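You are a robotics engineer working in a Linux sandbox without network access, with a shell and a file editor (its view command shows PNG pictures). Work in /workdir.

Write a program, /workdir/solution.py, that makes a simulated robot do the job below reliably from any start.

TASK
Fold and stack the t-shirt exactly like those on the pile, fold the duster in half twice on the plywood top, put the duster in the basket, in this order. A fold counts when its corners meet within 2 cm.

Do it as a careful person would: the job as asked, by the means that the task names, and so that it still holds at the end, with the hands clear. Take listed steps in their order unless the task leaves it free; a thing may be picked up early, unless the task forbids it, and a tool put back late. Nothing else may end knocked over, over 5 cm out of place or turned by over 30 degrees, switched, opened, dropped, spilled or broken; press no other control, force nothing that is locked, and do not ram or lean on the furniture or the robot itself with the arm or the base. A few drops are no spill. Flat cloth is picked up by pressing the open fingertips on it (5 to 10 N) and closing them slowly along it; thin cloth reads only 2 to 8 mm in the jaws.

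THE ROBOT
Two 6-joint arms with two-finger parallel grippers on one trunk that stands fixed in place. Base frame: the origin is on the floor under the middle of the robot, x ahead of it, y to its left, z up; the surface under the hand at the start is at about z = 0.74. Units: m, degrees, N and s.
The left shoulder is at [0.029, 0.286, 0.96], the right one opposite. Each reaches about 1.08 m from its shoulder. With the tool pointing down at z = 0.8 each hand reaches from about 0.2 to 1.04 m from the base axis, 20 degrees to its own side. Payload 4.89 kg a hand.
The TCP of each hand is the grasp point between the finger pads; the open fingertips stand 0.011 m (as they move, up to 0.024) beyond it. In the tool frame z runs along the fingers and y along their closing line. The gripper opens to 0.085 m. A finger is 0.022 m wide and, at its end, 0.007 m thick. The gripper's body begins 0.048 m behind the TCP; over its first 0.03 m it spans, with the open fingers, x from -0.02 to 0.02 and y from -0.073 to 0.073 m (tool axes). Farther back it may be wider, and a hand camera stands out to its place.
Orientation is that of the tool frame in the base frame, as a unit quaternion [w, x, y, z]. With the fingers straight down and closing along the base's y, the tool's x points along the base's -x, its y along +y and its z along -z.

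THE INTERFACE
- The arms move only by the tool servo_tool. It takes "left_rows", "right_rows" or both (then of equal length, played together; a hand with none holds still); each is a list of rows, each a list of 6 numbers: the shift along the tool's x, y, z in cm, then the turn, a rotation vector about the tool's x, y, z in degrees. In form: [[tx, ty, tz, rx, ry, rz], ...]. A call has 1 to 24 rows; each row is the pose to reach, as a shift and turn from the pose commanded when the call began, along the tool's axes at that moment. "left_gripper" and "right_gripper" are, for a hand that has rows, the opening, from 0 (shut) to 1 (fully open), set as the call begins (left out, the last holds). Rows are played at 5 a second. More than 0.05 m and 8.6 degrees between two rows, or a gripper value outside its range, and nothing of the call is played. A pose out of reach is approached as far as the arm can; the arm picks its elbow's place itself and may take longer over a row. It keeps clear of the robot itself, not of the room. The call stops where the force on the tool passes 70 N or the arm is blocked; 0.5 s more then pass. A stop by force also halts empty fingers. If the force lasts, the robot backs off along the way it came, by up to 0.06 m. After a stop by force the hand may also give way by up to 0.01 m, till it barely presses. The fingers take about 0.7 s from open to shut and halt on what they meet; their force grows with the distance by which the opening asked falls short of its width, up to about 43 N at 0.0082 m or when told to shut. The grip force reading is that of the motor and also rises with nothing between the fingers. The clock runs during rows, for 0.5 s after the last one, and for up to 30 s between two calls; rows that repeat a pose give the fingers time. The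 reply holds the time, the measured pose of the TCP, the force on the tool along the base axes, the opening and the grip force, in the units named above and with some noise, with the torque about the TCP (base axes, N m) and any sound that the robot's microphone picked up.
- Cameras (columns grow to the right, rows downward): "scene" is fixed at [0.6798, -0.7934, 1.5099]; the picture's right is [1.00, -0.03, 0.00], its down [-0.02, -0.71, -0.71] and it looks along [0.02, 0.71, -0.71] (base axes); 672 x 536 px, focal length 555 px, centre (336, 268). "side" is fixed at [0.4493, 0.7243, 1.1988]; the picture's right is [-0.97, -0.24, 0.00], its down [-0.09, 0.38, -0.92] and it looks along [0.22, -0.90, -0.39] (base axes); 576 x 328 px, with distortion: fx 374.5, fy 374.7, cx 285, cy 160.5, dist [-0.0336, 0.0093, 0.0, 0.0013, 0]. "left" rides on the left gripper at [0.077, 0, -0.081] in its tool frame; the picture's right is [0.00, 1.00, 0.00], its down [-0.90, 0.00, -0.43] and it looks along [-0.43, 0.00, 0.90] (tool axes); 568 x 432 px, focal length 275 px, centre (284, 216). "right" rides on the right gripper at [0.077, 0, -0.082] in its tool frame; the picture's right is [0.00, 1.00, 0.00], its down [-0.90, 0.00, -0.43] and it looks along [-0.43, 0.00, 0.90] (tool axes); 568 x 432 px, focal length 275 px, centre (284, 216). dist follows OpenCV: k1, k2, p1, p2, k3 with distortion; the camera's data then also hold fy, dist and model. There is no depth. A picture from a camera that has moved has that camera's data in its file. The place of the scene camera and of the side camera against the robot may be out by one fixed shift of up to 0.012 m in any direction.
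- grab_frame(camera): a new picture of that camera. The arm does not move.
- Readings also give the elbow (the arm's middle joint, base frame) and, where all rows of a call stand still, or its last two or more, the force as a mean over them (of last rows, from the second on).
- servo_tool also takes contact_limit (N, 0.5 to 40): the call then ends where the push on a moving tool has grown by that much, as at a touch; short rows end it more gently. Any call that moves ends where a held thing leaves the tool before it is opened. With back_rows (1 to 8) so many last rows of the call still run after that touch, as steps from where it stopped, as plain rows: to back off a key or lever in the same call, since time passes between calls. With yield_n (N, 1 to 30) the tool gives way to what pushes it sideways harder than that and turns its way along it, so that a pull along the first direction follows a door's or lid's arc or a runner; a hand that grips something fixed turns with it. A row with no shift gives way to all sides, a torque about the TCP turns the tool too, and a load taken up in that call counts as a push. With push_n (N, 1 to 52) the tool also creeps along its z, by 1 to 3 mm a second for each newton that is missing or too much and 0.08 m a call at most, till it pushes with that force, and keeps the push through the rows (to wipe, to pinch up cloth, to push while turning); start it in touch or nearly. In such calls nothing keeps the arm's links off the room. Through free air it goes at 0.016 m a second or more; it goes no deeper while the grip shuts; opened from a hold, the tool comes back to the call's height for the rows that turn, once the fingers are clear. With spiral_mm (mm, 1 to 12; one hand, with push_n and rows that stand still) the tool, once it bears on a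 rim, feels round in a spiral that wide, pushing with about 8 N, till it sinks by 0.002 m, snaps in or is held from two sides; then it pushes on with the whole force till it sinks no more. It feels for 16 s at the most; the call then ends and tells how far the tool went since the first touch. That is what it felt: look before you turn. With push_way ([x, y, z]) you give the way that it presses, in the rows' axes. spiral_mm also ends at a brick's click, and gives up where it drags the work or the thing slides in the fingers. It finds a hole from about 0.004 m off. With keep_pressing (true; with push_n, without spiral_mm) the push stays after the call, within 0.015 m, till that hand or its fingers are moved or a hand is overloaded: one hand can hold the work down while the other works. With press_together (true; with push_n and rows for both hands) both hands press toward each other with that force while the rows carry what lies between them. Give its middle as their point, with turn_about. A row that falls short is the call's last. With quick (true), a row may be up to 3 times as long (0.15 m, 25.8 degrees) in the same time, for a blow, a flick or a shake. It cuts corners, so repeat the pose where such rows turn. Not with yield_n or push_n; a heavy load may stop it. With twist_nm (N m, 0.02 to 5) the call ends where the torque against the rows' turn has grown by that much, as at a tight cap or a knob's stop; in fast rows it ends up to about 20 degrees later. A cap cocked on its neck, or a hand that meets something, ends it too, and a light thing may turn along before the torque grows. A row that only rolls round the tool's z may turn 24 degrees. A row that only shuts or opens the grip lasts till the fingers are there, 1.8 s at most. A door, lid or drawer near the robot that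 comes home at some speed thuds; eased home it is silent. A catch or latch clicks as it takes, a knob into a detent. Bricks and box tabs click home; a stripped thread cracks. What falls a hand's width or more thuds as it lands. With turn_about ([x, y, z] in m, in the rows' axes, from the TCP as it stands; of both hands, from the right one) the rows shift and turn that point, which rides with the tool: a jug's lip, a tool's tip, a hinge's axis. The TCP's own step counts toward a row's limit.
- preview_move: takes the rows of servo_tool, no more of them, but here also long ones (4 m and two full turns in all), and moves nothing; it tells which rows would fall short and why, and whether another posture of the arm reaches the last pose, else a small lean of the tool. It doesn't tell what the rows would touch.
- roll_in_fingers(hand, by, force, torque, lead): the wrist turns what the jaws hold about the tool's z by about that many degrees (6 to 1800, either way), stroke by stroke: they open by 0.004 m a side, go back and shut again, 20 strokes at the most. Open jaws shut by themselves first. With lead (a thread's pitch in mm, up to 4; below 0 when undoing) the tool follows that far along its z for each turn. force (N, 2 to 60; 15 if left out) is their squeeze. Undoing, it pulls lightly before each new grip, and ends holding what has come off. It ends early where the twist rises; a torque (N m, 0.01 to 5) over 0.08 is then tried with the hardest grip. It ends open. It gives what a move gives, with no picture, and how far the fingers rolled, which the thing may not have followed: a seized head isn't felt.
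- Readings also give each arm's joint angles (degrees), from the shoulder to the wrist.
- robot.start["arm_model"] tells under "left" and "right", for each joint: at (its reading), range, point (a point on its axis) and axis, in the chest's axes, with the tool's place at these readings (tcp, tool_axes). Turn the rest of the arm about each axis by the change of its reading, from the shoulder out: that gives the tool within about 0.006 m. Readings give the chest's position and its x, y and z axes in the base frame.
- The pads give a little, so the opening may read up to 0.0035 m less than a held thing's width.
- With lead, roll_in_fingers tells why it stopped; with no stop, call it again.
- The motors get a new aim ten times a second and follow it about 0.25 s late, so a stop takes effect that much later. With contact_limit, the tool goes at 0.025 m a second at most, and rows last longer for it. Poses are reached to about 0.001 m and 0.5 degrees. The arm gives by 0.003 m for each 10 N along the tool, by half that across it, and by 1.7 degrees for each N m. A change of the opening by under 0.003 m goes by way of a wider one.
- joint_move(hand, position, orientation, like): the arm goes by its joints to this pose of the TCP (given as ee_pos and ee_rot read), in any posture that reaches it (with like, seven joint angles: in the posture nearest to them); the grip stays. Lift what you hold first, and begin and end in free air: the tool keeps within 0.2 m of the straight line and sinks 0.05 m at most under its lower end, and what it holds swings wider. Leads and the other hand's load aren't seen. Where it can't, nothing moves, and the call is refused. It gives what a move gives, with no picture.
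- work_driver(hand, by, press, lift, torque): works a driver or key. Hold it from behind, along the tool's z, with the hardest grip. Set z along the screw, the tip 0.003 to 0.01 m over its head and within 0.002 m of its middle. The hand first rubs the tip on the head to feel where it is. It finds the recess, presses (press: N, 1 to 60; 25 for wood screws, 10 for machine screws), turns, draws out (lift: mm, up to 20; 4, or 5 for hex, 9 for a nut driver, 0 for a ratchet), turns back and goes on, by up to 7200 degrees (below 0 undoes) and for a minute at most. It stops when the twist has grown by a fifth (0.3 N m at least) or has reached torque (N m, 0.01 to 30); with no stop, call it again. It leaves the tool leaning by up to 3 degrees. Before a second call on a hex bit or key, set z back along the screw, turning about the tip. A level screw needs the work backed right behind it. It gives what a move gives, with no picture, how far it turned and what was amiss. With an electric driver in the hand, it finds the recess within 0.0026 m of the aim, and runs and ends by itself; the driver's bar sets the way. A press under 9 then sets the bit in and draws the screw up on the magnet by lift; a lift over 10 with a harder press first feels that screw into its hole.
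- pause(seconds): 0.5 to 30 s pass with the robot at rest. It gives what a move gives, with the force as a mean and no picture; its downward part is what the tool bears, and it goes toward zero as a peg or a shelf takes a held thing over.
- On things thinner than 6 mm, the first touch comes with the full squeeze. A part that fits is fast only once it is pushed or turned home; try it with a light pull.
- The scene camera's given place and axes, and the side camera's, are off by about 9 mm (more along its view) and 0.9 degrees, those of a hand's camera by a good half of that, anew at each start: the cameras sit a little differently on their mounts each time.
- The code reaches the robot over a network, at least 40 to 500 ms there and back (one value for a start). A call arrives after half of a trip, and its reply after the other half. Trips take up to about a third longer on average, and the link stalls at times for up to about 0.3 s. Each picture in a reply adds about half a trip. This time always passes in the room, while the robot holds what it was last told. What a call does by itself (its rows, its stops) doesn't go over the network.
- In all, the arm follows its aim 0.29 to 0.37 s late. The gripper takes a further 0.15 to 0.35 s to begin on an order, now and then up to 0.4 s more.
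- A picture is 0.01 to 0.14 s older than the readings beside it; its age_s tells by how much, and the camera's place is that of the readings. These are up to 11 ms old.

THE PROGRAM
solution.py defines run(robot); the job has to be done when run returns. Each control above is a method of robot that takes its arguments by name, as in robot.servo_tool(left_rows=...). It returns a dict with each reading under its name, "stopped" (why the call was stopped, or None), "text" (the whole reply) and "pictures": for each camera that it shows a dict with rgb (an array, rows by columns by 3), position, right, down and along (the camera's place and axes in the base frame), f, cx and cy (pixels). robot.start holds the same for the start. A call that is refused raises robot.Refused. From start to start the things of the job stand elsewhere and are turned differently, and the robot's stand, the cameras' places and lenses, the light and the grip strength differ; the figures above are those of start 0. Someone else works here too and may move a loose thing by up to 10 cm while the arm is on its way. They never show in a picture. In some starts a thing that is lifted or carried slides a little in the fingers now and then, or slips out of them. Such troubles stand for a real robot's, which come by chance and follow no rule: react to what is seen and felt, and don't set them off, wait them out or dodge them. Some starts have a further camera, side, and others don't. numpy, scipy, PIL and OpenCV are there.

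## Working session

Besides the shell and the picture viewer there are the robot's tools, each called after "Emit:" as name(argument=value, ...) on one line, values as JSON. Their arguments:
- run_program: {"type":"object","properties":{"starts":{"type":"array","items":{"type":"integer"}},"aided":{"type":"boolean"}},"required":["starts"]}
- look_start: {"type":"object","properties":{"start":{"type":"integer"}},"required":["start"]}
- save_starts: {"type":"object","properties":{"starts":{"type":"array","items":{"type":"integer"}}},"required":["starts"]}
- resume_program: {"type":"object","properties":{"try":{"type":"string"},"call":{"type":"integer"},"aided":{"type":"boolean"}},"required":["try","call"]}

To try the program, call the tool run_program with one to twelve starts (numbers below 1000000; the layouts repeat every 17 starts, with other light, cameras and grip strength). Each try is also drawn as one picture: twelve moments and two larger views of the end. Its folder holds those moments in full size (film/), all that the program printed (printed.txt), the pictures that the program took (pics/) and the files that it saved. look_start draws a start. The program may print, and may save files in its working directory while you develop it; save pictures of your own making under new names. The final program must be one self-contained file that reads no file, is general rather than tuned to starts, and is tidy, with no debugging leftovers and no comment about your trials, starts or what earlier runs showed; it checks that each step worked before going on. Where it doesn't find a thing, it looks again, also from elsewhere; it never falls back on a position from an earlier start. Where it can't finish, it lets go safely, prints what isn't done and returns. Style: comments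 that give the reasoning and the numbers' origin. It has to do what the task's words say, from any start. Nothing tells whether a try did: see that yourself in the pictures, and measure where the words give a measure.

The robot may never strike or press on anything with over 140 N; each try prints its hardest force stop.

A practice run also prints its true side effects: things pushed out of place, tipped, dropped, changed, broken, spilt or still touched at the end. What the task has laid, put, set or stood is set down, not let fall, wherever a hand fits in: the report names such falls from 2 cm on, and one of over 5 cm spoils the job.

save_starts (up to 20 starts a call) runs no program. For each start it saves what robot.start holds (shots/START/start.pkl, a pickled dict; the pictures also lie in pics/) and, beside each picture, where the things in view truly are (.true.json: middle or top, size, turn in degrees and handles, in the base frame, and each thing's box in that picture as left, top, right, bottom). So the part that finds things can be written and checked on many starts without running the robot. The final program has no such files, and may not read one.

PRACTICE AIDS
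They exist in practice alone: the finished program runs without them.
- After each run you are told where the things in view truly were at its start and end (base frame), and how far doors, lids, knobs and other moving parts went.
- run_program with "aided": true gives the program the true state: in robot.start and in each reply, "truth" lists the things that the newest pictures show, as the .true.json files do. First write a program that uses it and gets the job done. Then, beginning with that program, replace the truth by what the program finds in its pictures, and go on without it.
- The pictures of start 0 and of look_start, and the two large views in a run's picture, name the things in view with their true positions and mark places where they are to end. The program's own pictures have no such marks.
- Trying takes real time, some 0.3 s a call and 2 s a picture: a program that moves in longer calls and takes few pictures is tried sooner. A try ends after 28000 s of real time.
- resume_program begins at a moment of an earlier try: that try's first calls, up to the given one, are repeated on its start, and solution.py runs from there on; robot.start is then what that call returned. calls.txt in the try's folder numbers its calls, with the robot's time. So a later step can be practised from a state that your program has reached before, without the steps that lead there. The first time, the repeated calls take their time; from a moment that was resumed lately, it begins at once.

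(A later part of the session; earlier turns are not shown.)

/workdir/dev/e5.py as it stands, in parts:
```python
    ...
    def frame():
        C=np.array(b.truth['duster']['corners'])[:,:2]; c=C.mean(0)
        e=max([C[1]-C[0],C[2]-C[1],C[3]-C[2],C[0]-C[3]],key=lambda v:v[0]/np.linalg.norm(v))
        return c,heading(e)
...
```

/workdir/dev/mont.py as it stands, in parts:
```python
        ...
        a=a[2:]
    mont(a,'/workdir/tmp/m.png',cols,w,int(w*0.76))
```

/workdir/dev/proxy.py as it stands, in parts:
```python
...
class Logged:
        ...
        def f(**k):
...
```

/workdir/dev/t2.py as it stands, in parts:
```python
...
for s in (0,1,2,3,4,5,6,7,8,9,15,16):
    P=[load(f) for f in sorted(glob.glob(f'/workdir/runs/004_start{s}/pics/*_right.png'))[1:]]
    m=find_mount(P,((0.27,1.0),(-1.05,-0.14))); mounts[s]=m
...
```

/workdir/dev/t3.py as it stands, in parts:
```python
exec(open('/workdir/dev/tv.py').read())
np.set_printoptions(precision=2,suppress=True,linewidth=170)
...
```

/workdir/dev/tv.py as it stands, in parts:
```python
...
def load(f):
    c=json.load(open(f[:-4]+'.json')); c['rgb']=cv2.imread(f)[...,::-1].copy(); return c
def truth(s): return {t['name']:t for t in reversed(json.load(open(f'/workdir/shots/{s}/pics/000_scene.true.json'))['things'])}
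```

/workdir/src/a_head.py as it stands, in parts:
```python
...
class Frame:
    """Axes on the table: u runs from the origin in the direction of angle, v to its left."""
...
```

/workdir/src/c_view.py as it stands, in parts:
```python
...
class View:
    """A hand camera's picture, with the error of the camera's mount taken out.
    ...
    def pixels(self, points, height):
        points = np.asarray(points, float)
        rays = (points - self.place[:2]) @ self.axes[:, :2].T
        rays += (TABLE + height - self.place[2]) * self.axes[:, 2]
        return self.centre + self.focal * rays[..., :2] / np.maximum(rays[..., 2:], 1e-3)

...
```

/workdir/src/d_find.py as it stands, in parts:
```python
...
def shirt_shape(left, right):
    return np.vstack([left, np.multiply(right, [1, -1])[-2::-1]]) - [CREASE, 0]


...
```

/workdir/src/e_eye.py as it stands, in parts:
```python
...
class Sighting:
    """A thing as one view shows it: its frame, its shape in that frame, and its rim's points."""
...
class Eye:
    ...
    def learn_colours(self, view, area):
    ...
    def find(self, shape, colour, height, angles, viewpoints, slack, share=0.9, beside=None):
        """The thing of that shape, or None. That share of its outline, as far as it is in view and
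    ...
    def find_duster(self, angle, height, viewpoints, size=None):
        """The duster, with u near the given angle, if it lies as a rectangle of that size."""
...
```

```bash
cd /workdir && cat dev/mock.py dev/m6.py dev/proxy.py dev/tv.py dev/brief.sh
```

```text
"""Kinematic stand-in for the robot: checks row limits, reach, joint ranges and clearances."""
import pickle,numpy as np,cv2,sys
from scipy.spatial.transform import Rotation as Rot
class Refused(Exception): pass
def segdist(a,b,c,d):
    t=np.linspace(0,1,12)[:,None]; P=a+t*(b-a); Q=c+t*(d-c); return np.linalg.norm(P[:,None]-Q,axis=-1).min()
class Mock:
    Refused=Refused
    def __init__(s,start=0,paint=None,verbose=False):
        s.start=pickle.load(open(f'/workdir/shots/{start}/start.pkl','rb')); s.M=s.start['arm_model']; s.paint=paint; s.t=0; s.n=0; s.verbose=verbose
        s.q={h:np.array(s.M[h]['at']) for h in s.M}; s.cmd={h:s.fk(h,s.q[h])[:2] for h in s.M}; s.open={h:0.085 for h in s.M}; s.F={h:[0,0,0] for h in s.M}; s.held=lambda h:0.004; s.hook=None
    def fk(s,h,q):
        m=s.M[h]; R=Rot.identity(); t=np.zeros(3); pts=[];axs=[]
        for j in range(7):
            p=np.array(m['point'][j])+[0,0,0.96]; a=np.array(m['axis'][j]); pts.append(R.apply(p)+t); axs.append(R.apply(a))
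            r=Rot.from_rotvec(a*(q[j]-m['at'][j]),degrees=True); t=t+R.apply(p-r.apply(p)); R=R*r
        return R.apply(np.array(m['tcp'])+[0,0,0.96])+t,R*Rot.from_matrix(np.array(m['tool_axes']).T),np.array(pts),np.array(axs)
    def ik(s,h,p,R):
        q=s.q[h].copy(); rg=np.array(s.M[h]['range'])
        for i in range(12):
            p0,R0,pts,axs=s.fk(h,q); e=np.r_[p-p0,0.3*(R*R0.inv()).as_rotvec()]
            if np.linalg.norm(e)<3e-4: break
            J=np.vstack([np.cross(axs,p0-pts).T,0.3*axs.T]); q=np.clip(q+np.degrees(np.linalg.solve(J.T@J+1e-5*np.eye(7),J.T@e)),rg[:,0],rg[:,1])
        s.q[h]=q; return np.linalg.norm(e)
    def caps(s,h):
        p,R,pts,axs=s.fk(h,s.q[h]); z=R.apply([0,0,1]); x=R.apply([1,0,0]); y=R.apply([0,1,0]); c=p+0.08*x-0.09*z; w=0.02+s.open[h]/2.8
        return dict(upper=(pts[1],pts[3]-0.127*axs[1]*(1 if h=='left' else -1),0.055),fore=(pts[3],pts[4],0.045),w1=(pts[4],pts[5]+0.3*(pts[5]-pts[4]),0.04),w2=(pts[5],pts[6]+0.2*(pts[6]-pts[5]),0.04),w3=(pts[6]-0.03*z,p-0.09*z,0.04),
                    body=(p-0.055*z-w*y,p-0.055*z+w*y,0.02),finger=(p-0.05*z,p+0.012*z,0.011),cam=(c-0.008*y,c+0.008*y,0.022))
    def reply(s,text=''):
        r={'t':s.t,'stopped':None,'text':text}
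        for h in s.M:
            p,R=s.fk(h,s.q[h])[:2]; r.update({h+'_ee_pos':p.tolist(),h+'_ee_rot':np.roll(R.as_quat(),1).tolist(),h+'_opening':s.open[h],h+'_ft_force':s.F[h],h+'_joint angles':np.round(s.q[h],0).tolist()})
        return r
    def servo_tool(s,**k):
        H=[h for h in s.M if h+'_rows' in k]; n=len(k[H[0]+'_rows']); assert 1<=n<=24; s.n+=1; c0=dict(s.cmd); notes={}
        for h in H:
            assert len(k[h+'_rows'])==n
            if h+'_gripper' in k: g=k[h+'_gripper']; assert 0<=g<=1; s.open[h]=g*0.085 if g>0 else s.held(h)
            s.F[h]=[0,0,k.get('push_n',0)]
        for i in range(n):
            for h in H:
                r=np.array(k[h+'_rows'][i]); p=c0[h][0]+c0[h][1].apply(r[:3]/100); R=c0[h][1]*Rot.from_rotvec(r[3:],degrees=True)
                d,a=np.linalg.norm(p-s.cmd[h][0]),np.degrees((R*s.cmd[h][1].inv()).magnitude())
                if d>0.05 or a>8.6: raise Refused(f'row {i} {h} {d:.3f} {a:.1f}')
                s.cmd[h]=(p,R); e=s.ik(h,p,R)
                if e>0.002: notes['short '+h]=f'{e:.3f} at {np.round(p,2)}'
                if abs(s.q[h][6])>165 or s.q[h][3]>155 or s.q[h][3]<12: notes['range '+h]=str(np.round(s.q[h]))
            L,Rr=s.caps('left'),s.caps('right')
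            d,a,b=min((segdist(*L[a][:2],*Rr[b][:2])-L[a][2]-Rr[b][2],a,b) for a in L for b in Rr)
            if d<0.03 and d<notes.get('_d',1): notes['_d']=d; notes['arms']=f'{d:.3f} {a}-{b}'
            for h,C in (('left',L),('right',Rr)):
                for a,(p,q,r) in C.items():
                    for e in (p,q):
                        if e[0]+r>1.01: notes['wall '+h]=f'{a} {e[0]+r:.3f}'
                        if a!='finger' and 0.24<e[0]+r and e[0]-r<0.61 and -0.065<e[1]+r and e[1]-r<0.25 and e[2]-r<0.83: notes['pile '+h]=f'{a} z{e[2]-r:.3f}'
                        if a in('cam','w3','w2','w1') and e[2]-r<0.805: notes['low '+h]=f'{a} z{e[2]-r:.3f} at {np.round(e[:2],2)}'
        notes.pop('_d',0); s.t+=0.2*n+0.7; r=s.reply('\n'.join(f'{a}: {b}' for a,b in notes.items()) or 't:')
        if s.hook: s.hook(s,k,r)
        return r
    def grab_frame(s,camera):
        if camera not in s.M: return {'pictures':{camera:s.start['pictures'].get(camera)}}
        p,R=s.fk(camera,s.q[camera])[:2]
        c=dict(position=p+R.apply([0.077,0,-0.082]),right=R.apply([0,1,0]),down=R.apply([-0.902,0,-0.4315]),along=R.apply([-0.4315,0,0.902]),f=275.,cx=284.,cy=216.)
        v,u=np.mgrid[:432,:568]; d=((u+.5-284)/275)[...,None]*c['right']+((v+.5-216)/275)[...,None]*c['down']+c['along']
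        im=np.zeros((432,568,3),np.uint8); im[:]=(190,165,125)
        for poly,z,col in s.paint(s):
            G=c['position'][:2]+d[...,:2]*(0.74+z-c['position'][2])/np.minimum(d[...,2:],-1e-3)
            m=np.zeros((2400,1400),np.uint8); cv2.fillPoly(m,[np.round((np.array(poly)+[0,1.7])*1000).astype('i4')],1)
            im[cv2.remap(m,(G[...,0]*1000).astype('f4'),((G[...,1]+1.7)*1000).astype('f4'),cv2.INTER_NEAREST)>0]=col
        c['rgb']=im; r=s.reply(); r['pictures']={camera:c}; return r
import os,sys; sys.path.insert(0,'/workdir/dev'); from mock import *
exec(open('/workdir/solution.py').read())
n=int(sys.argv[1]); os.makedirs(f'/workdir/tmp/mock_start{n}',exist_ok=True); os.chdir(f'/workdir/tmp/mock_start{n}')
find_mount=lambda *a:np.zeros(6)
T={t['name']:t for c in('scene','right','left') for t in json.load(open(f'/workdir/shots/{n}/pics/000_{c}.true.json'))['things']} if __import__('json') and not globals().update(json=__import__('json')) else 0
def rect(c,a,l,w): return Frame(c,a).world([(-l/2,-w/2),(l/2,-w/2),(l/2,w/2),(-l/2,w/2)])
stage=[0]
def paint(m):
    B=(60,100,190); k=T['wash basket']['top'][:2]
    return [([np.array(T['duster']['corners'])[:,:2],rect((0.592,-0.285),60,0.127,0.29),rect((0.58,-0.28),60,0.127,0.145),rect(k,0,0.145,0.127)][min(3,max(0,stage[0]-1))],0.005,B)]
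m=Mock(n,paint); m.start['truth']=list(T.values())
def hook(m,k,r):
    r['truth']=list(T.values())
    if 0.02<k.get('right_gripper',0)*0.085<0.06 and hook.shut and 'push_n' not in k: stage[0]+=1
    if 'right_gripper' in k: hook.shut=k['right_gripper']==0
hook.shut=False; m.hook=hook
run(m); os.system(r"grep -B1 -v '^#' log.txt | grep -v truth | sed -E 's/ F\[[^]]*\]//g; s/(\.[0-9]{3})[0-9]+/\1/g' | cut -c1-200")


import os, time, re
class Logged:
    def __init__(s,robot):
        s.r=robot; s.start=robot.start; s.Refused=robot.Refused; s.f=open('log.txt','w'); s.t0=time.time(); s.n=0; s.truth={}
        m=re.search(r'start(\d+)',os.getcwd()); s.number=int(m.group(1)) if m else 0
    def say(s,*a): print(*a,file=s.f,flush=True)
    def __getattr__(s,name):
        def f(**k):
            import inspect
            try: L=getattr(s.r,name)(**k)
            except Exception as e: s.say('      !! refused',name,e); raise
            s.n+=1
            for t in L.get('truth',[]): s.truth[t['name']]=t
            tag='/'.join(f'{x.function}' for x in inspect.stack(0)[1:5][::-1] if x.function not in('call','run','job','<module>'))
            if name=='grab_frame': s.say(f"#{s.n} picture {k['camera']}"); return L
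            if name=='preview_move': s.say(f"#{s.n} preview",L['text']); return L
            if k.get('push_n'): tag+=' shut' if k.get('left_gripper',k.get('right_gripper'))==0 else ' push'
            s.say(f"#{s.n} [{time.time()-s.t0:.0f}s t={L['t']:.1f}] {tag}",*[f"| {h[0]} {np.round(L[h+'_ee_pos'],3).tolist()} F{L[h+'_ft_force']} o{L[h+'_opening']}" for h in HANDS if h+'_rows' in k])
            for l in L['text'].split('\n'):
                if not l.startswith(('left_','right_','chest','t:','left joints','right joints')): s.say('      !!',l,L['left_joint angles'],L['right_joint angles'])
            return L
        return f
import sys,json,glob,time
SRC=''.join(open(f).read() for f in sorted(glob.glob('/workdir/src/[a-z]_*.py')))
exec(SRC)
def load(f):
    c=json.load(open(f[:-4]+'.json')); c['rgb']=cv2.imread(f)[...,::-1].copy(); return c
def truth(s): return {t['name']:t for t in reversed(json.load(open(f'/workdir/shots/{s}/pics/000_scene.true.json'))['things'])}
#!/bin/bash
# brief.sh run : last close of each pinch, truths and warnings
for d in /workdir/runs/$1_start*; do echo "== $d"; grep -v '^#' $d/log.txt | cut -c1-${2:-220}; grep '^#.*t=' $d/log.txt | tail -1 | cut -c1-40; done
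```

```bash
cd /workdir && cat dev/e6.py; ls runs; ls runs/011_start*/pics | head -80; ls runs/012_start8/pics
```

```text
def pair(frame,u,height,half,vee=0.0,tilt=0.0,right_turn=90):
    return {'left':pose(frame.point(u,half),height,frame.angle-90,tilt*frame.u-vee*frame.v),
            'right':pose(frame.point(u,-half),height,frame.angle+right_turn,tilt*frame.u+vee*frame.v)}
PARK=pose((0.42,0.33),0.33)
def eye_pose(point,height,yaw=0.0,lean=10):
    side=unit(yaw+180); s,c=np.sin(np.radians(lean)),np.cos(np.radians(lean))
    return pose(np.array(point)-(0.077*c-0.105*s)*side,height-0.105*c-0.077*s,yaw,lean*side)
def job(robot):
    A=Arms(robot); n=robot.number; say=robot.say
    def snap(*cs):
        for c in cs:
            try: p=robot.grab_frame(camera=c)['pictures'][c]
            except robot.Refused: pass
        return p
    def shot(point,height,yaw=0.0,lean=10):
        A.go({'right':eye_pose(point,height,yaw,lean),'left':PARK},opening=WIDEST,rest=2,step=0.045); return snap('right')
    P=[shot((0.6,-0.45),0.6,0,15),shot((0.6,-0.45),0.33,-90),shot((0.6,-0.45),0.42,0),shot((0.6,-0.45),0.56,90),shot((0.6,-0.45),0.33,90)]
    mount=find_mount(P,((0.27,1.0),(-1.05,-0.14))); say('mount',np.round(1000*mount,1))
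    def outline(view,height):
        E=edge_points(view,view.tint(2,0)>0.15,height); return E[(E[:,0]<1.02)&(E[:,1]<0.28)&(E[:,0]>0.3)]
    def quad(E,angle):
        box=cv2.minAreaRect(E.astype(np.float32)); a=angle+wrap(box[2]-angle,90); L=Frame((0,0),a).local(E)
        C=np.array([[E[np.argmax(su*L[:,0]+sv*L[:,1])] for sv in(-1,1)] for su in(-1,1)])
        r,l=C.mean(0); F=Frame((r+l)/2,heading(l-r)-90); L=F.local(E); v=L[np.abs(L[:,0])<0.015,1]
        say('   quad',np.round(F.origin,3),round(F.angle,1),np.round(1000*F.local(C.reshape(-1,2))).astype(int).tolist(),'v',np.round([v.min(),v.max()],3))
        return Frame(F.point(0,(v.min()+v.max())/2),F.angle),(v.max()-v.min())/2,L
    # drag the shirt away
    T={t['name']:t for t in robot.start['truth']}; T.update(robot.truth)
    c=np.array(T['orange t-shirt']['centre'][:2]); g=np.array([0.55,-0.74])
    A.go({'right':pose(g,0.15,90)}); A.pinch({'right':pose(g,0,90)},0.04)
    A.holding=set(); A.go({'right':pose(g+[0,-0.05],0.05,90)},{'right':pose((0.5,-1.1),0.1,90)},step=0.045); A.let_go(['right'],0.05,0.2)
    V=dict(in1=0.025,in2=0.02,vee=14,tilt=25,d4='top',drag=0.19)
    V.update({0:dict(),1:dict(d4='edge'),2:dict(d4='soft',tilt=15),3:dict(d4='stay',tilt=10)}[n%4]); say(V)
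    view=View(shot((0.80,0.07),0.47,180),mount); F,half,_=quad(outline(view,0.006),0); say('   truth',robot.truth['duster'])
    half-=V['in1']; k=F
    A.go(pair(F,0,0.2,half,right_turn=-90))
    say('   pinch',A.pinch(pair(F,0,0,half,right_turn=-90),0.045,0.004)); half+=0.002
    A.go(pair(F,0,0.04,half,right_turn=-90),pair(F,-0.03,0.23,half,right_turn=-90),step=0.035); snap('scene','side')
    L=Frame((0.565,-0.355),60); M=Frame((0.70,-0.14),30); d=V['drag']; t=V['tilt']
    A.go(pair(M,0,0.24,half,right_turn=-90),pair(L,d+0.02,0.16,half,right_turn=-90),step=0.035,rest=1); snap('scene','side')
    A.go(pair(L,d-0.03,0.11,half,0,t/3,-90),pair(L,0.05,0.035,half,0,t,-90),pair(L,0,0.012,half,0,t,-90),step=0.025)
    A.let_go(width=0.025)
    view=View(shot(L.point(0.06),0.30,60),mount); F,half,_=quad(outline(view,0.004),-30); say('   truth',robot.truth['duster'])
    half-=V['in2']; vee=V['vee']
    A.go(pair(F,0,0.15,half+0.01,vee))
    say('   pinch',A.pinch(pair(F,0,0,half,vee),0.045,0.002)); half+=0.002
    A.go(pair(F,0.005,0.04,half,vee),pair(F,0.04,0.12,half,vee,t/2),pair(F,0.10,0.145,half,vee,t*0.8),step=0.03); snap('scene','side')
    A.go(pair(F,-0.04,0.04,half,vee,t),pair(F,-0.085,0.014,half,vee,t),step=0.025)
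    if V['d4']=='stay':
        A.holding=set(); A.go(dict(A.at),opening=0.025,rest=3); snap('scene','side','left','right'); A.go(dict(A.at),opening=0,rest=3); A.holding=set(HANDS); G=Frame(F.point(-0.085),F.angle)
    else:
        A.let_go(width=0.03)
        view=View(shot(F.point(-0.02),0.24,60),mount); G,half,Lc=quad(outline(view,0.008),F.angle); say('   truth',robot.truth['duster'])
        shot(G.point(0.07,-0.17),0.14,60,-25); shot(G.point(0.2,-0.06),0.14,-210+360-10,-25)
        u0=np.percentile(Lc[np.abs(Lc[:,1])<half-0.015,0],10); G=Frame(G.point(u0),G.angle); half=min(half-V['in2'],0.046)
        A.go(pair(G,0,0.15,half+0.01,vee))
        if V['d4']=='top': say('   pinch',A.pinch(pair(G,0.028,0,half,vee),0.04,0.008))
        if V['d4']=='edge': say('   pinch',A.pinch(pair(G,0.010,0,half,vee),0.05,0.004))
        if V['d4']=='soft':
            A.go(pair(G,0.005,0.04,half,vee),pair(G,0.005,0.006,half,vee),opening=0.04,step=0.025,rest=1)
            A.go(dict(A.at),opening=0.02); A.go(dict(A.at),opening=0,rest=1); A.holding=set(HANDS)
        snap('scene','side','left','right')
    half+=0.002
    A.go(pair(G,0.02,0.05,half,vee),pair(G,0.09,0.15,half,vee),pair(G,0.12,0.25,half,vee),step=0.03); snap('scene','side')
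    K=Frame(k.origin,k.angle)
    A.go(pair(K,0.03,0.25,half,vee,15),pair(K,0.085,0.175,half,vee,25),step=0.035,rest=1); snap('scene','side')
    A.go(pair(K,0.06,0.125,half,vee,25),pair(K,-0.035,0.04,half,vee,20),pair(K,-0.065,0.02,half,vee,15),step=0.025); snap('scene','side')
    A.let_go(width=0.03,rise=0.15)
    view=View(shot(K.point(-0.02),0.27,180),mount); quad(outline(view,0.012),0); say('   truth',robot.truth['duster'])
    snap('scene','side')
def run(robot):
    robot=Logged(robot)
    try: job(robot)
    except Exception:
        import traceback; robot.say('      !!',traceback.format_exc())
002_start1
003_start0
004_start0
004_start1
004_start15
004_start16
004_start2
004_start3
004_start4
004_start5
004_start6
004_start7
004_start8
004_start9
005_start0
005_start1
005_start3
005_start6
006_start0
006_start1
006_start3
006_start6
007_start0
007_start1
007_start3
007_start6
008_start0
008_start1
008_start6
008_start8
009_start0
009_start1
009_start6
009_start8
010_start0
010_start1
010_start3
010_start6
011_start0
011_start1
011_start3
011_start6
012_start1
012_start15
012_start6
012_start8
runs/011_start0/pics:
000_left.json
000_left.png
000_right.json
000_right.png
000_scene.json
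000_scene.png
000_side.json
000_side.png
014_right.json
014_right.png
028_right.json
028_right.png
044_side.json
044_side.png
045_scene.json
045_scene.png
048_side.json
048_side.png
049_scene.json
049_scene.png
056_right.json
056_right.png
057_left.json
057_left.png
058_side.json
058_side.png
067_scene.json
067_scene.png
068_side.json
068_side.png
077_right.json
077_right.png
091_right.json
091_right.png
105_side.json
105_side.png
106_right.json
106_right.png
107_scene.json
107_scene.png
112_right.json
112_right.png
123_side.json
123_side.png
124_right.json
124_right.png
125_scene.json
125_scene.png
133_left.json
133_left.png
134_side.json
134_side.png

runs/011_start1/pics:
000_left.json
000_left.png
000_right.json
000_right.png
000_scene.json
000_scene.png
000_side.json
000_side.png
014_right.json
014_right.png
028_right.json
028_right.png
044_right.json
044_right.png
058_side.json
058_side.png
059_scene.json
059_scene.png
061_side.json
061_side.png
062_scene.json
062_scene.png
068_right.json
068_right.png
069_left.json
000_left.json
000_left.png
000_right.json
000_right.png
000_scene.json
000_scene.png
000_side.json
000_side.png
002_right.json
002_right.png
005_right.json
005_right.png
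007_right.json
007_right.png
010_right.json
010_right.png
012_right.json
012_right.png
027_right.json
027_right.png
038_scene.json
038_scene.png
039_side.json
039_side.png
041_scene.json
041_scene.png
042_side.json
042_side.png
049_right.json
049_right.png
058_scene.json
058_scene.png
059_side.json
059_side.png
065_right.json
065_right.png
068_right.json
068_right.png
070_right.json
070_right.png
080_scene.json
080_scene.png
081_side.json
081_side.png
082_left.json
082_left.png
083_right.json
083_right.png
085_scene.json
085_scene.png
086_side.json
086_side.png
088_scene.json
088_scene.png
089_side.json
089_side.png
091_scene.json
091_scene.png
092_side.json
092_side.png
097_right.json
097_right.png
098_scene.json
098_scene.png
099_side.json
099_side.png
```

```bash
cd /workdir && cat > dev/t1.py <<'EOF'
exec(open('/workdir/dev/tv.py').read())
class FakeEye(Eye):
    def __init__(s): s.mount=np.zeros(6); s.pics=[]
    def views(s,vp): return (View(p,s.mount) for p in s.pics)
def draw(seen,pic,name):
    im=pic['rgb'][...,::-1].copy()
    if seen:
        px=seen.view.pixels(seen.outline,seen.height); cv2.polylines(im,[np.round(px*16).astype('i4')],True,(0,255,0),1,cv2.LINE_AA,4)
    cv2.putText(im,name,(5,20),0,0.6,(0,0,0),2); return im
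area=((0.27,1.0),(-1.05,-0.2))
out=[]
for s in (0,1,2,3,4,5,6,7,8,9,15,16):
    E=FakeEye(); fs=sorted(glob.glob(f'/workdir/runs/004_start{s}/pics/*_right.png'))
    P=[load(f) for f in fs]
    if s==0: print([(f[-13:],np.round(p['position'],2).tolist()) for f,p in zip(fs,P)])
    E.learn_colours(View(P[1]),area); E.pics=[P[1]]
    T=truth(s); t=time.time()
    S=E.find(FLAT_SHIRT,E.orange,0.003,range(-180,180,5),None,slack=0.02)
    print(s,round(E.orange_level,3),round(E.pale_level,3),S and (np.round(S.frame.origin,3),round(S.frame.angle,1)),round(time.time()-t,2))
    out.append(draw(S,P[1],str(s)))
cv2.imwrite('/workdir/tmp/m.png',np.vstack([np.hstack(out[i:i+4]) for i in (0,4,8)]))
EOF
python3 dev/t1.py
```

```text
[('000_right.png', [0.43, -0.24, 1.2]), ('002_right.png', [0.61, -0.45, 1.37]), ('006_right.png', [0.6, -0.41, 1.39]), ('010_right.png', [0.56, -0.49, 1.39]), ('013_right.png', [0.47, -0.35, 1.13])]
0 0.154 -0.131 (array([ 0.595, -0.477]), np.float64(96.9)) 0.78
1 0.164 -0.134 (array([ 0.589, -0.448]), np.float64(-90.5)) 0.61
2 0.152 -0.115 (array([ 0.605, -0.483]), np.float64(80.5)) 0.17
3 0.143 -0.121 (array([ 0.592, -0.436]), np.float64(-91.2)) 0.18
4 0.141 -0.116 (array([ 0.598, -0.443]), np.float64(-101.0)) 0.13
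5 0.119 -0.061 (array([ 0.605, -0.48 ]), np.float64(96.3)) 0.13
6 0.158 -0.126 (array([ 0.593, -0.48 ]), np.float64(84.8)) 0.13
7 0.137 -0.113 (array([ 0.599, -0.482]), np.float64(98.3)) 0.18
8 0.146 -0.113 (array([ 0.6  , -0.478]), np.float64(90.7)) 0.19
9 0.12 -0.067 (array([ 0.603, -0.438]), np.float64(-90.1)) 0.18
15 0.118 -0.066 (array([ 0.593, -0.446]), np.float64(-81.5)) 0.21
16 0.133 -0.09 (array([ 0.581, -0.431]), np.float64(-81.1)) 0.54
```

View /workdir/tmp/m.png

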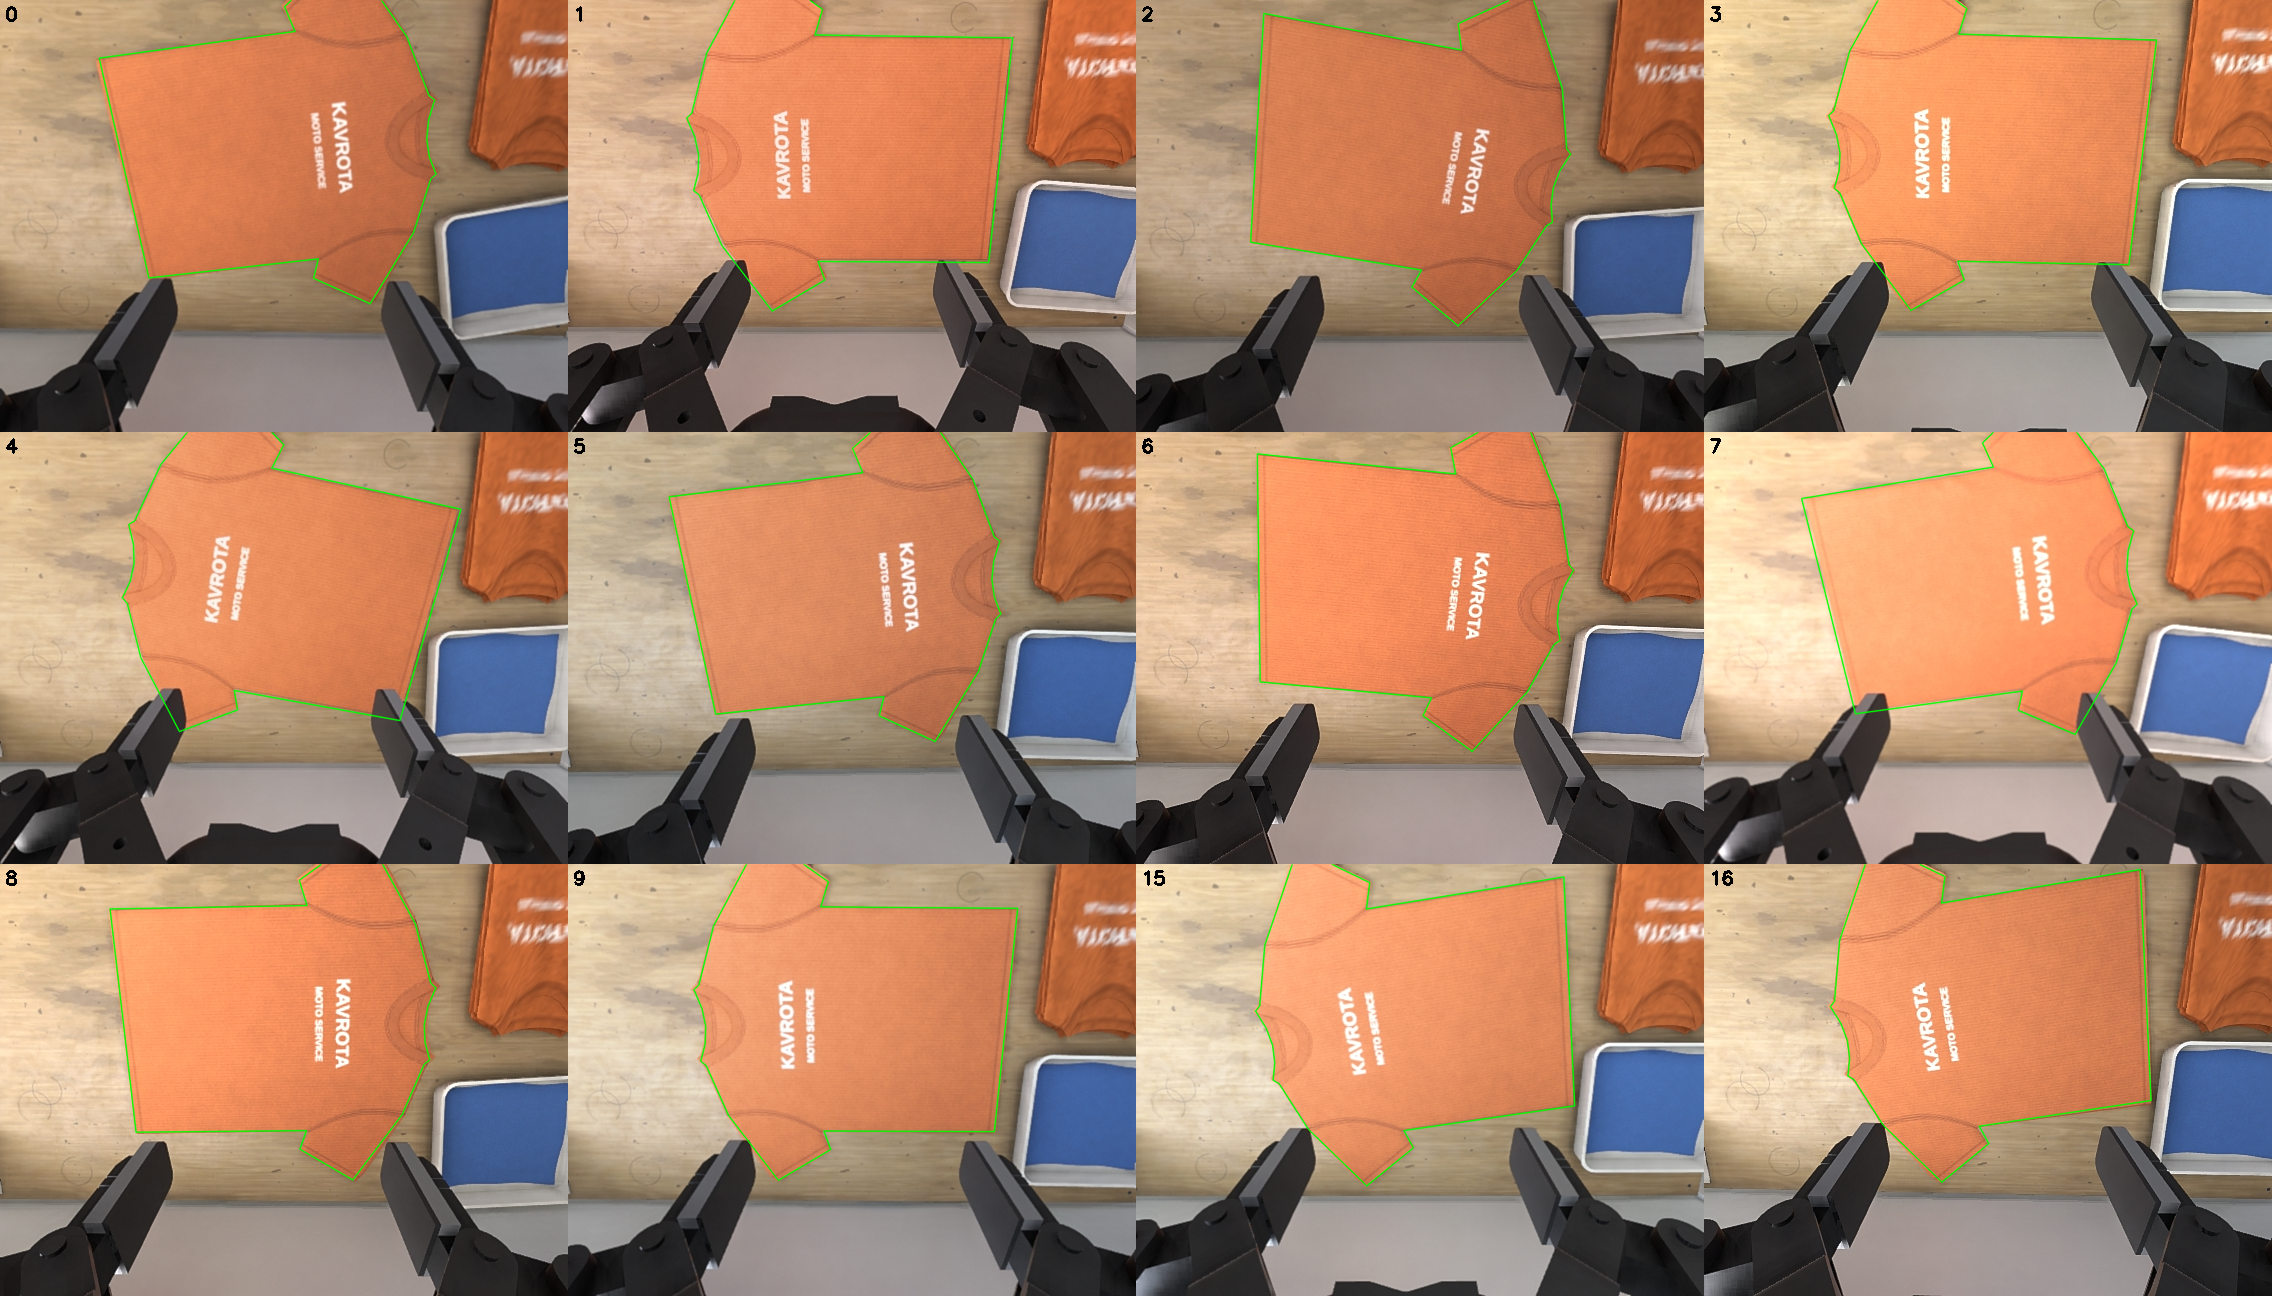

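```bash
cd /workdir && cat > dev/t2.py <<'EOF'
exec(open('/workdir/dev/t1.py').read().split("area=")[0])
area=((0.27,1.0),(-1.05,-0.2))
out=[]
for s in (0,1,3,6):
    E=FakeEye(); P=load(f'/workdir/runs/004_start{s}/pics/006_right.png'); E.learn_colours(View(P),area)
    fs=sorted(glob.glob(f'/workdir/runs/011_start{s}/pics/*_right.png')); print([f[-13:-10] for f in fs])
    left=s in(0,6); angles=np.arange(-45,46,3)+(90 if left else -90)
    nf=(FOLDED_SIDE,OPEN_SIDE) if left else (OPEN_SIDE,FOLDED_SIDE)
    E.pics=[load(f'/workdir/runs/004_start{s}/pics/000_left.png')]
    pile=Sighting(None,None,0.04,Frame((0.25,0.091),0),FOLDED_SHIRT,None)
    for f,shape in ((fs[1],shirt_shape(*nf)),(fs[2],STRIP)):
        P=load(f); E.pics=[P]
        S=E.find(shape,E.orange,0.003,angles,None,slack=0.02,beside=pile)
        print(s,f[-13:],S and (np.round(S.frame.origin,3),round(S.frame.angle,1)))
        out.append(draw(S,P,str(s)))
    for f in fs:
        P=load(f); 
        if P['position'][2]>1.05 and P['position'][1]>-0.15 and P['position'][0]<0.6:
            E.pics=[P]; S=E.find(FOLDED_SHIRT,E.orange,0.055,range(-45,46,3),None,slack=0.025)
            print('  pile',f[-13:],np.round(P['position'],2),S and (np.round(S.frame.origin,3),round(S.frame.angle,1))); out.append(draw(S,P,str(s))); break
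for s in (8,1,6,15):
    E=FakeEye(); P=load(f'/workdir/runs/004_start{s}/pics/006_right.png'); E.learn_colours(View(P),area)
    fs=sorted(glob.glob(f'/workdir/runs/012_start{s}/pics/02*_right.png')); P=load(fs[0]); E.pics=[P]
    S=E.find(BASKET,E.pale,RIM,range(-45,46,3),None,slack=0.015,share=0.45)
    T=truth(s)
    print('basket',s,S and (np.round(S.frame.origin,3),round(S.frame.angle,1)),T['wash basket'])
    im=draw(S,P,str(s)); D=E.find_duster(0,0.006,None)
    print('  duster',D and (np.round(D.frame.origin,3),round(D.frame.angle,1),np.round(np.ptp(D.shape,axis=0),3)))
    if D: cv2.polylines(im,[np.round(D.view.pixels(D.outline,D.height)*16).astype('i4')],True,(0,0,255),1,cv2.LINE_AA,4)
    out.append(im)
while len(out)%4: out.append(0*out[0])
cv2.imwrite('/workdir/tmp/m.png',np.vstack([np.hstack(out[i:i+4]) for i in range(0,len(out),4)]))
EOF
python3 dev/t2.py
```

```text
['000', '014', '028', '056', '077', '091', '106', '112', '124']
0 014_right.png (array([ 0.477, -0.451]), np.float64(87.6))
0 028_right.png (array([ 0.474, -0.454]), np.float64(87.4))
['000', '014', '028', '044', '068', '096', '109', '117', '123', '134']
1 014_right.png (array([ 0.468, -0.446]), np.float64(-92.5))
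1 028_right.png (array([ 0.474, -0.453]), np.float64(-92.1))
['000', '014', '028', '044', '065', '086', '107', '122', '128', '138']
3 014_right.png (array([ 0.469, -0.44 ]), np.float64(-91.1))
3 028_right.png (array([ 0.469, -0.442]), np.float64(-91.6))
['000', '014', '028', '047', '068', '090', '100', '106', '118']
6 014_right.png (array([ 0.47 , -0.454]), np.float64(80.4))
6 028_right.png (array([ 0.479, -0.453]), np.float64(81.6))
basket 8 (array([0.842, 0.071]), np.float64(3.6)) {'name': 'wash basket', 'top': [0.853, 0.064, 0.744], 'size': [0.314, 0.274], 'yaw': -86.0}
  duster (array([0.853, 0.064]), np.float64(2.6), array([0.253, 0.289]))
basket 1 (array([0.805, 0.105]), np.float64(-4.4)) {'name': 'wash basket', 'top': [0.802, 0.099, 0.744], 'size': [0.314, 0.274], 'yaw': -94.0}
  duster (array([0.808, 0.106]), np.float64(-5.7), array([0.244, 0.279]))
basket 6 (array([0.812, 0.072]), np.float64(-1.8)) {'name': 'wash basket', 'top': [0.817, 0.068, 0.744], 'size': [0.314, 0.274], 'yaw': -92.0}
  duster (array([0.819, 0.069]), np.float64(-2.9), array([0.25 , 0.284]))
basket 15 (array([0.789, 0.097]), np.float64(-0.2)) {'name': 'wash basket', 'top': [0.785, 0.097, 0.744], 'size': [0.314, 0.274], 'yaw': -90.0}
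  duster (array([0.789, 0.1  ]), np.float64(-1.2), array([0.249, 0.283]))
```

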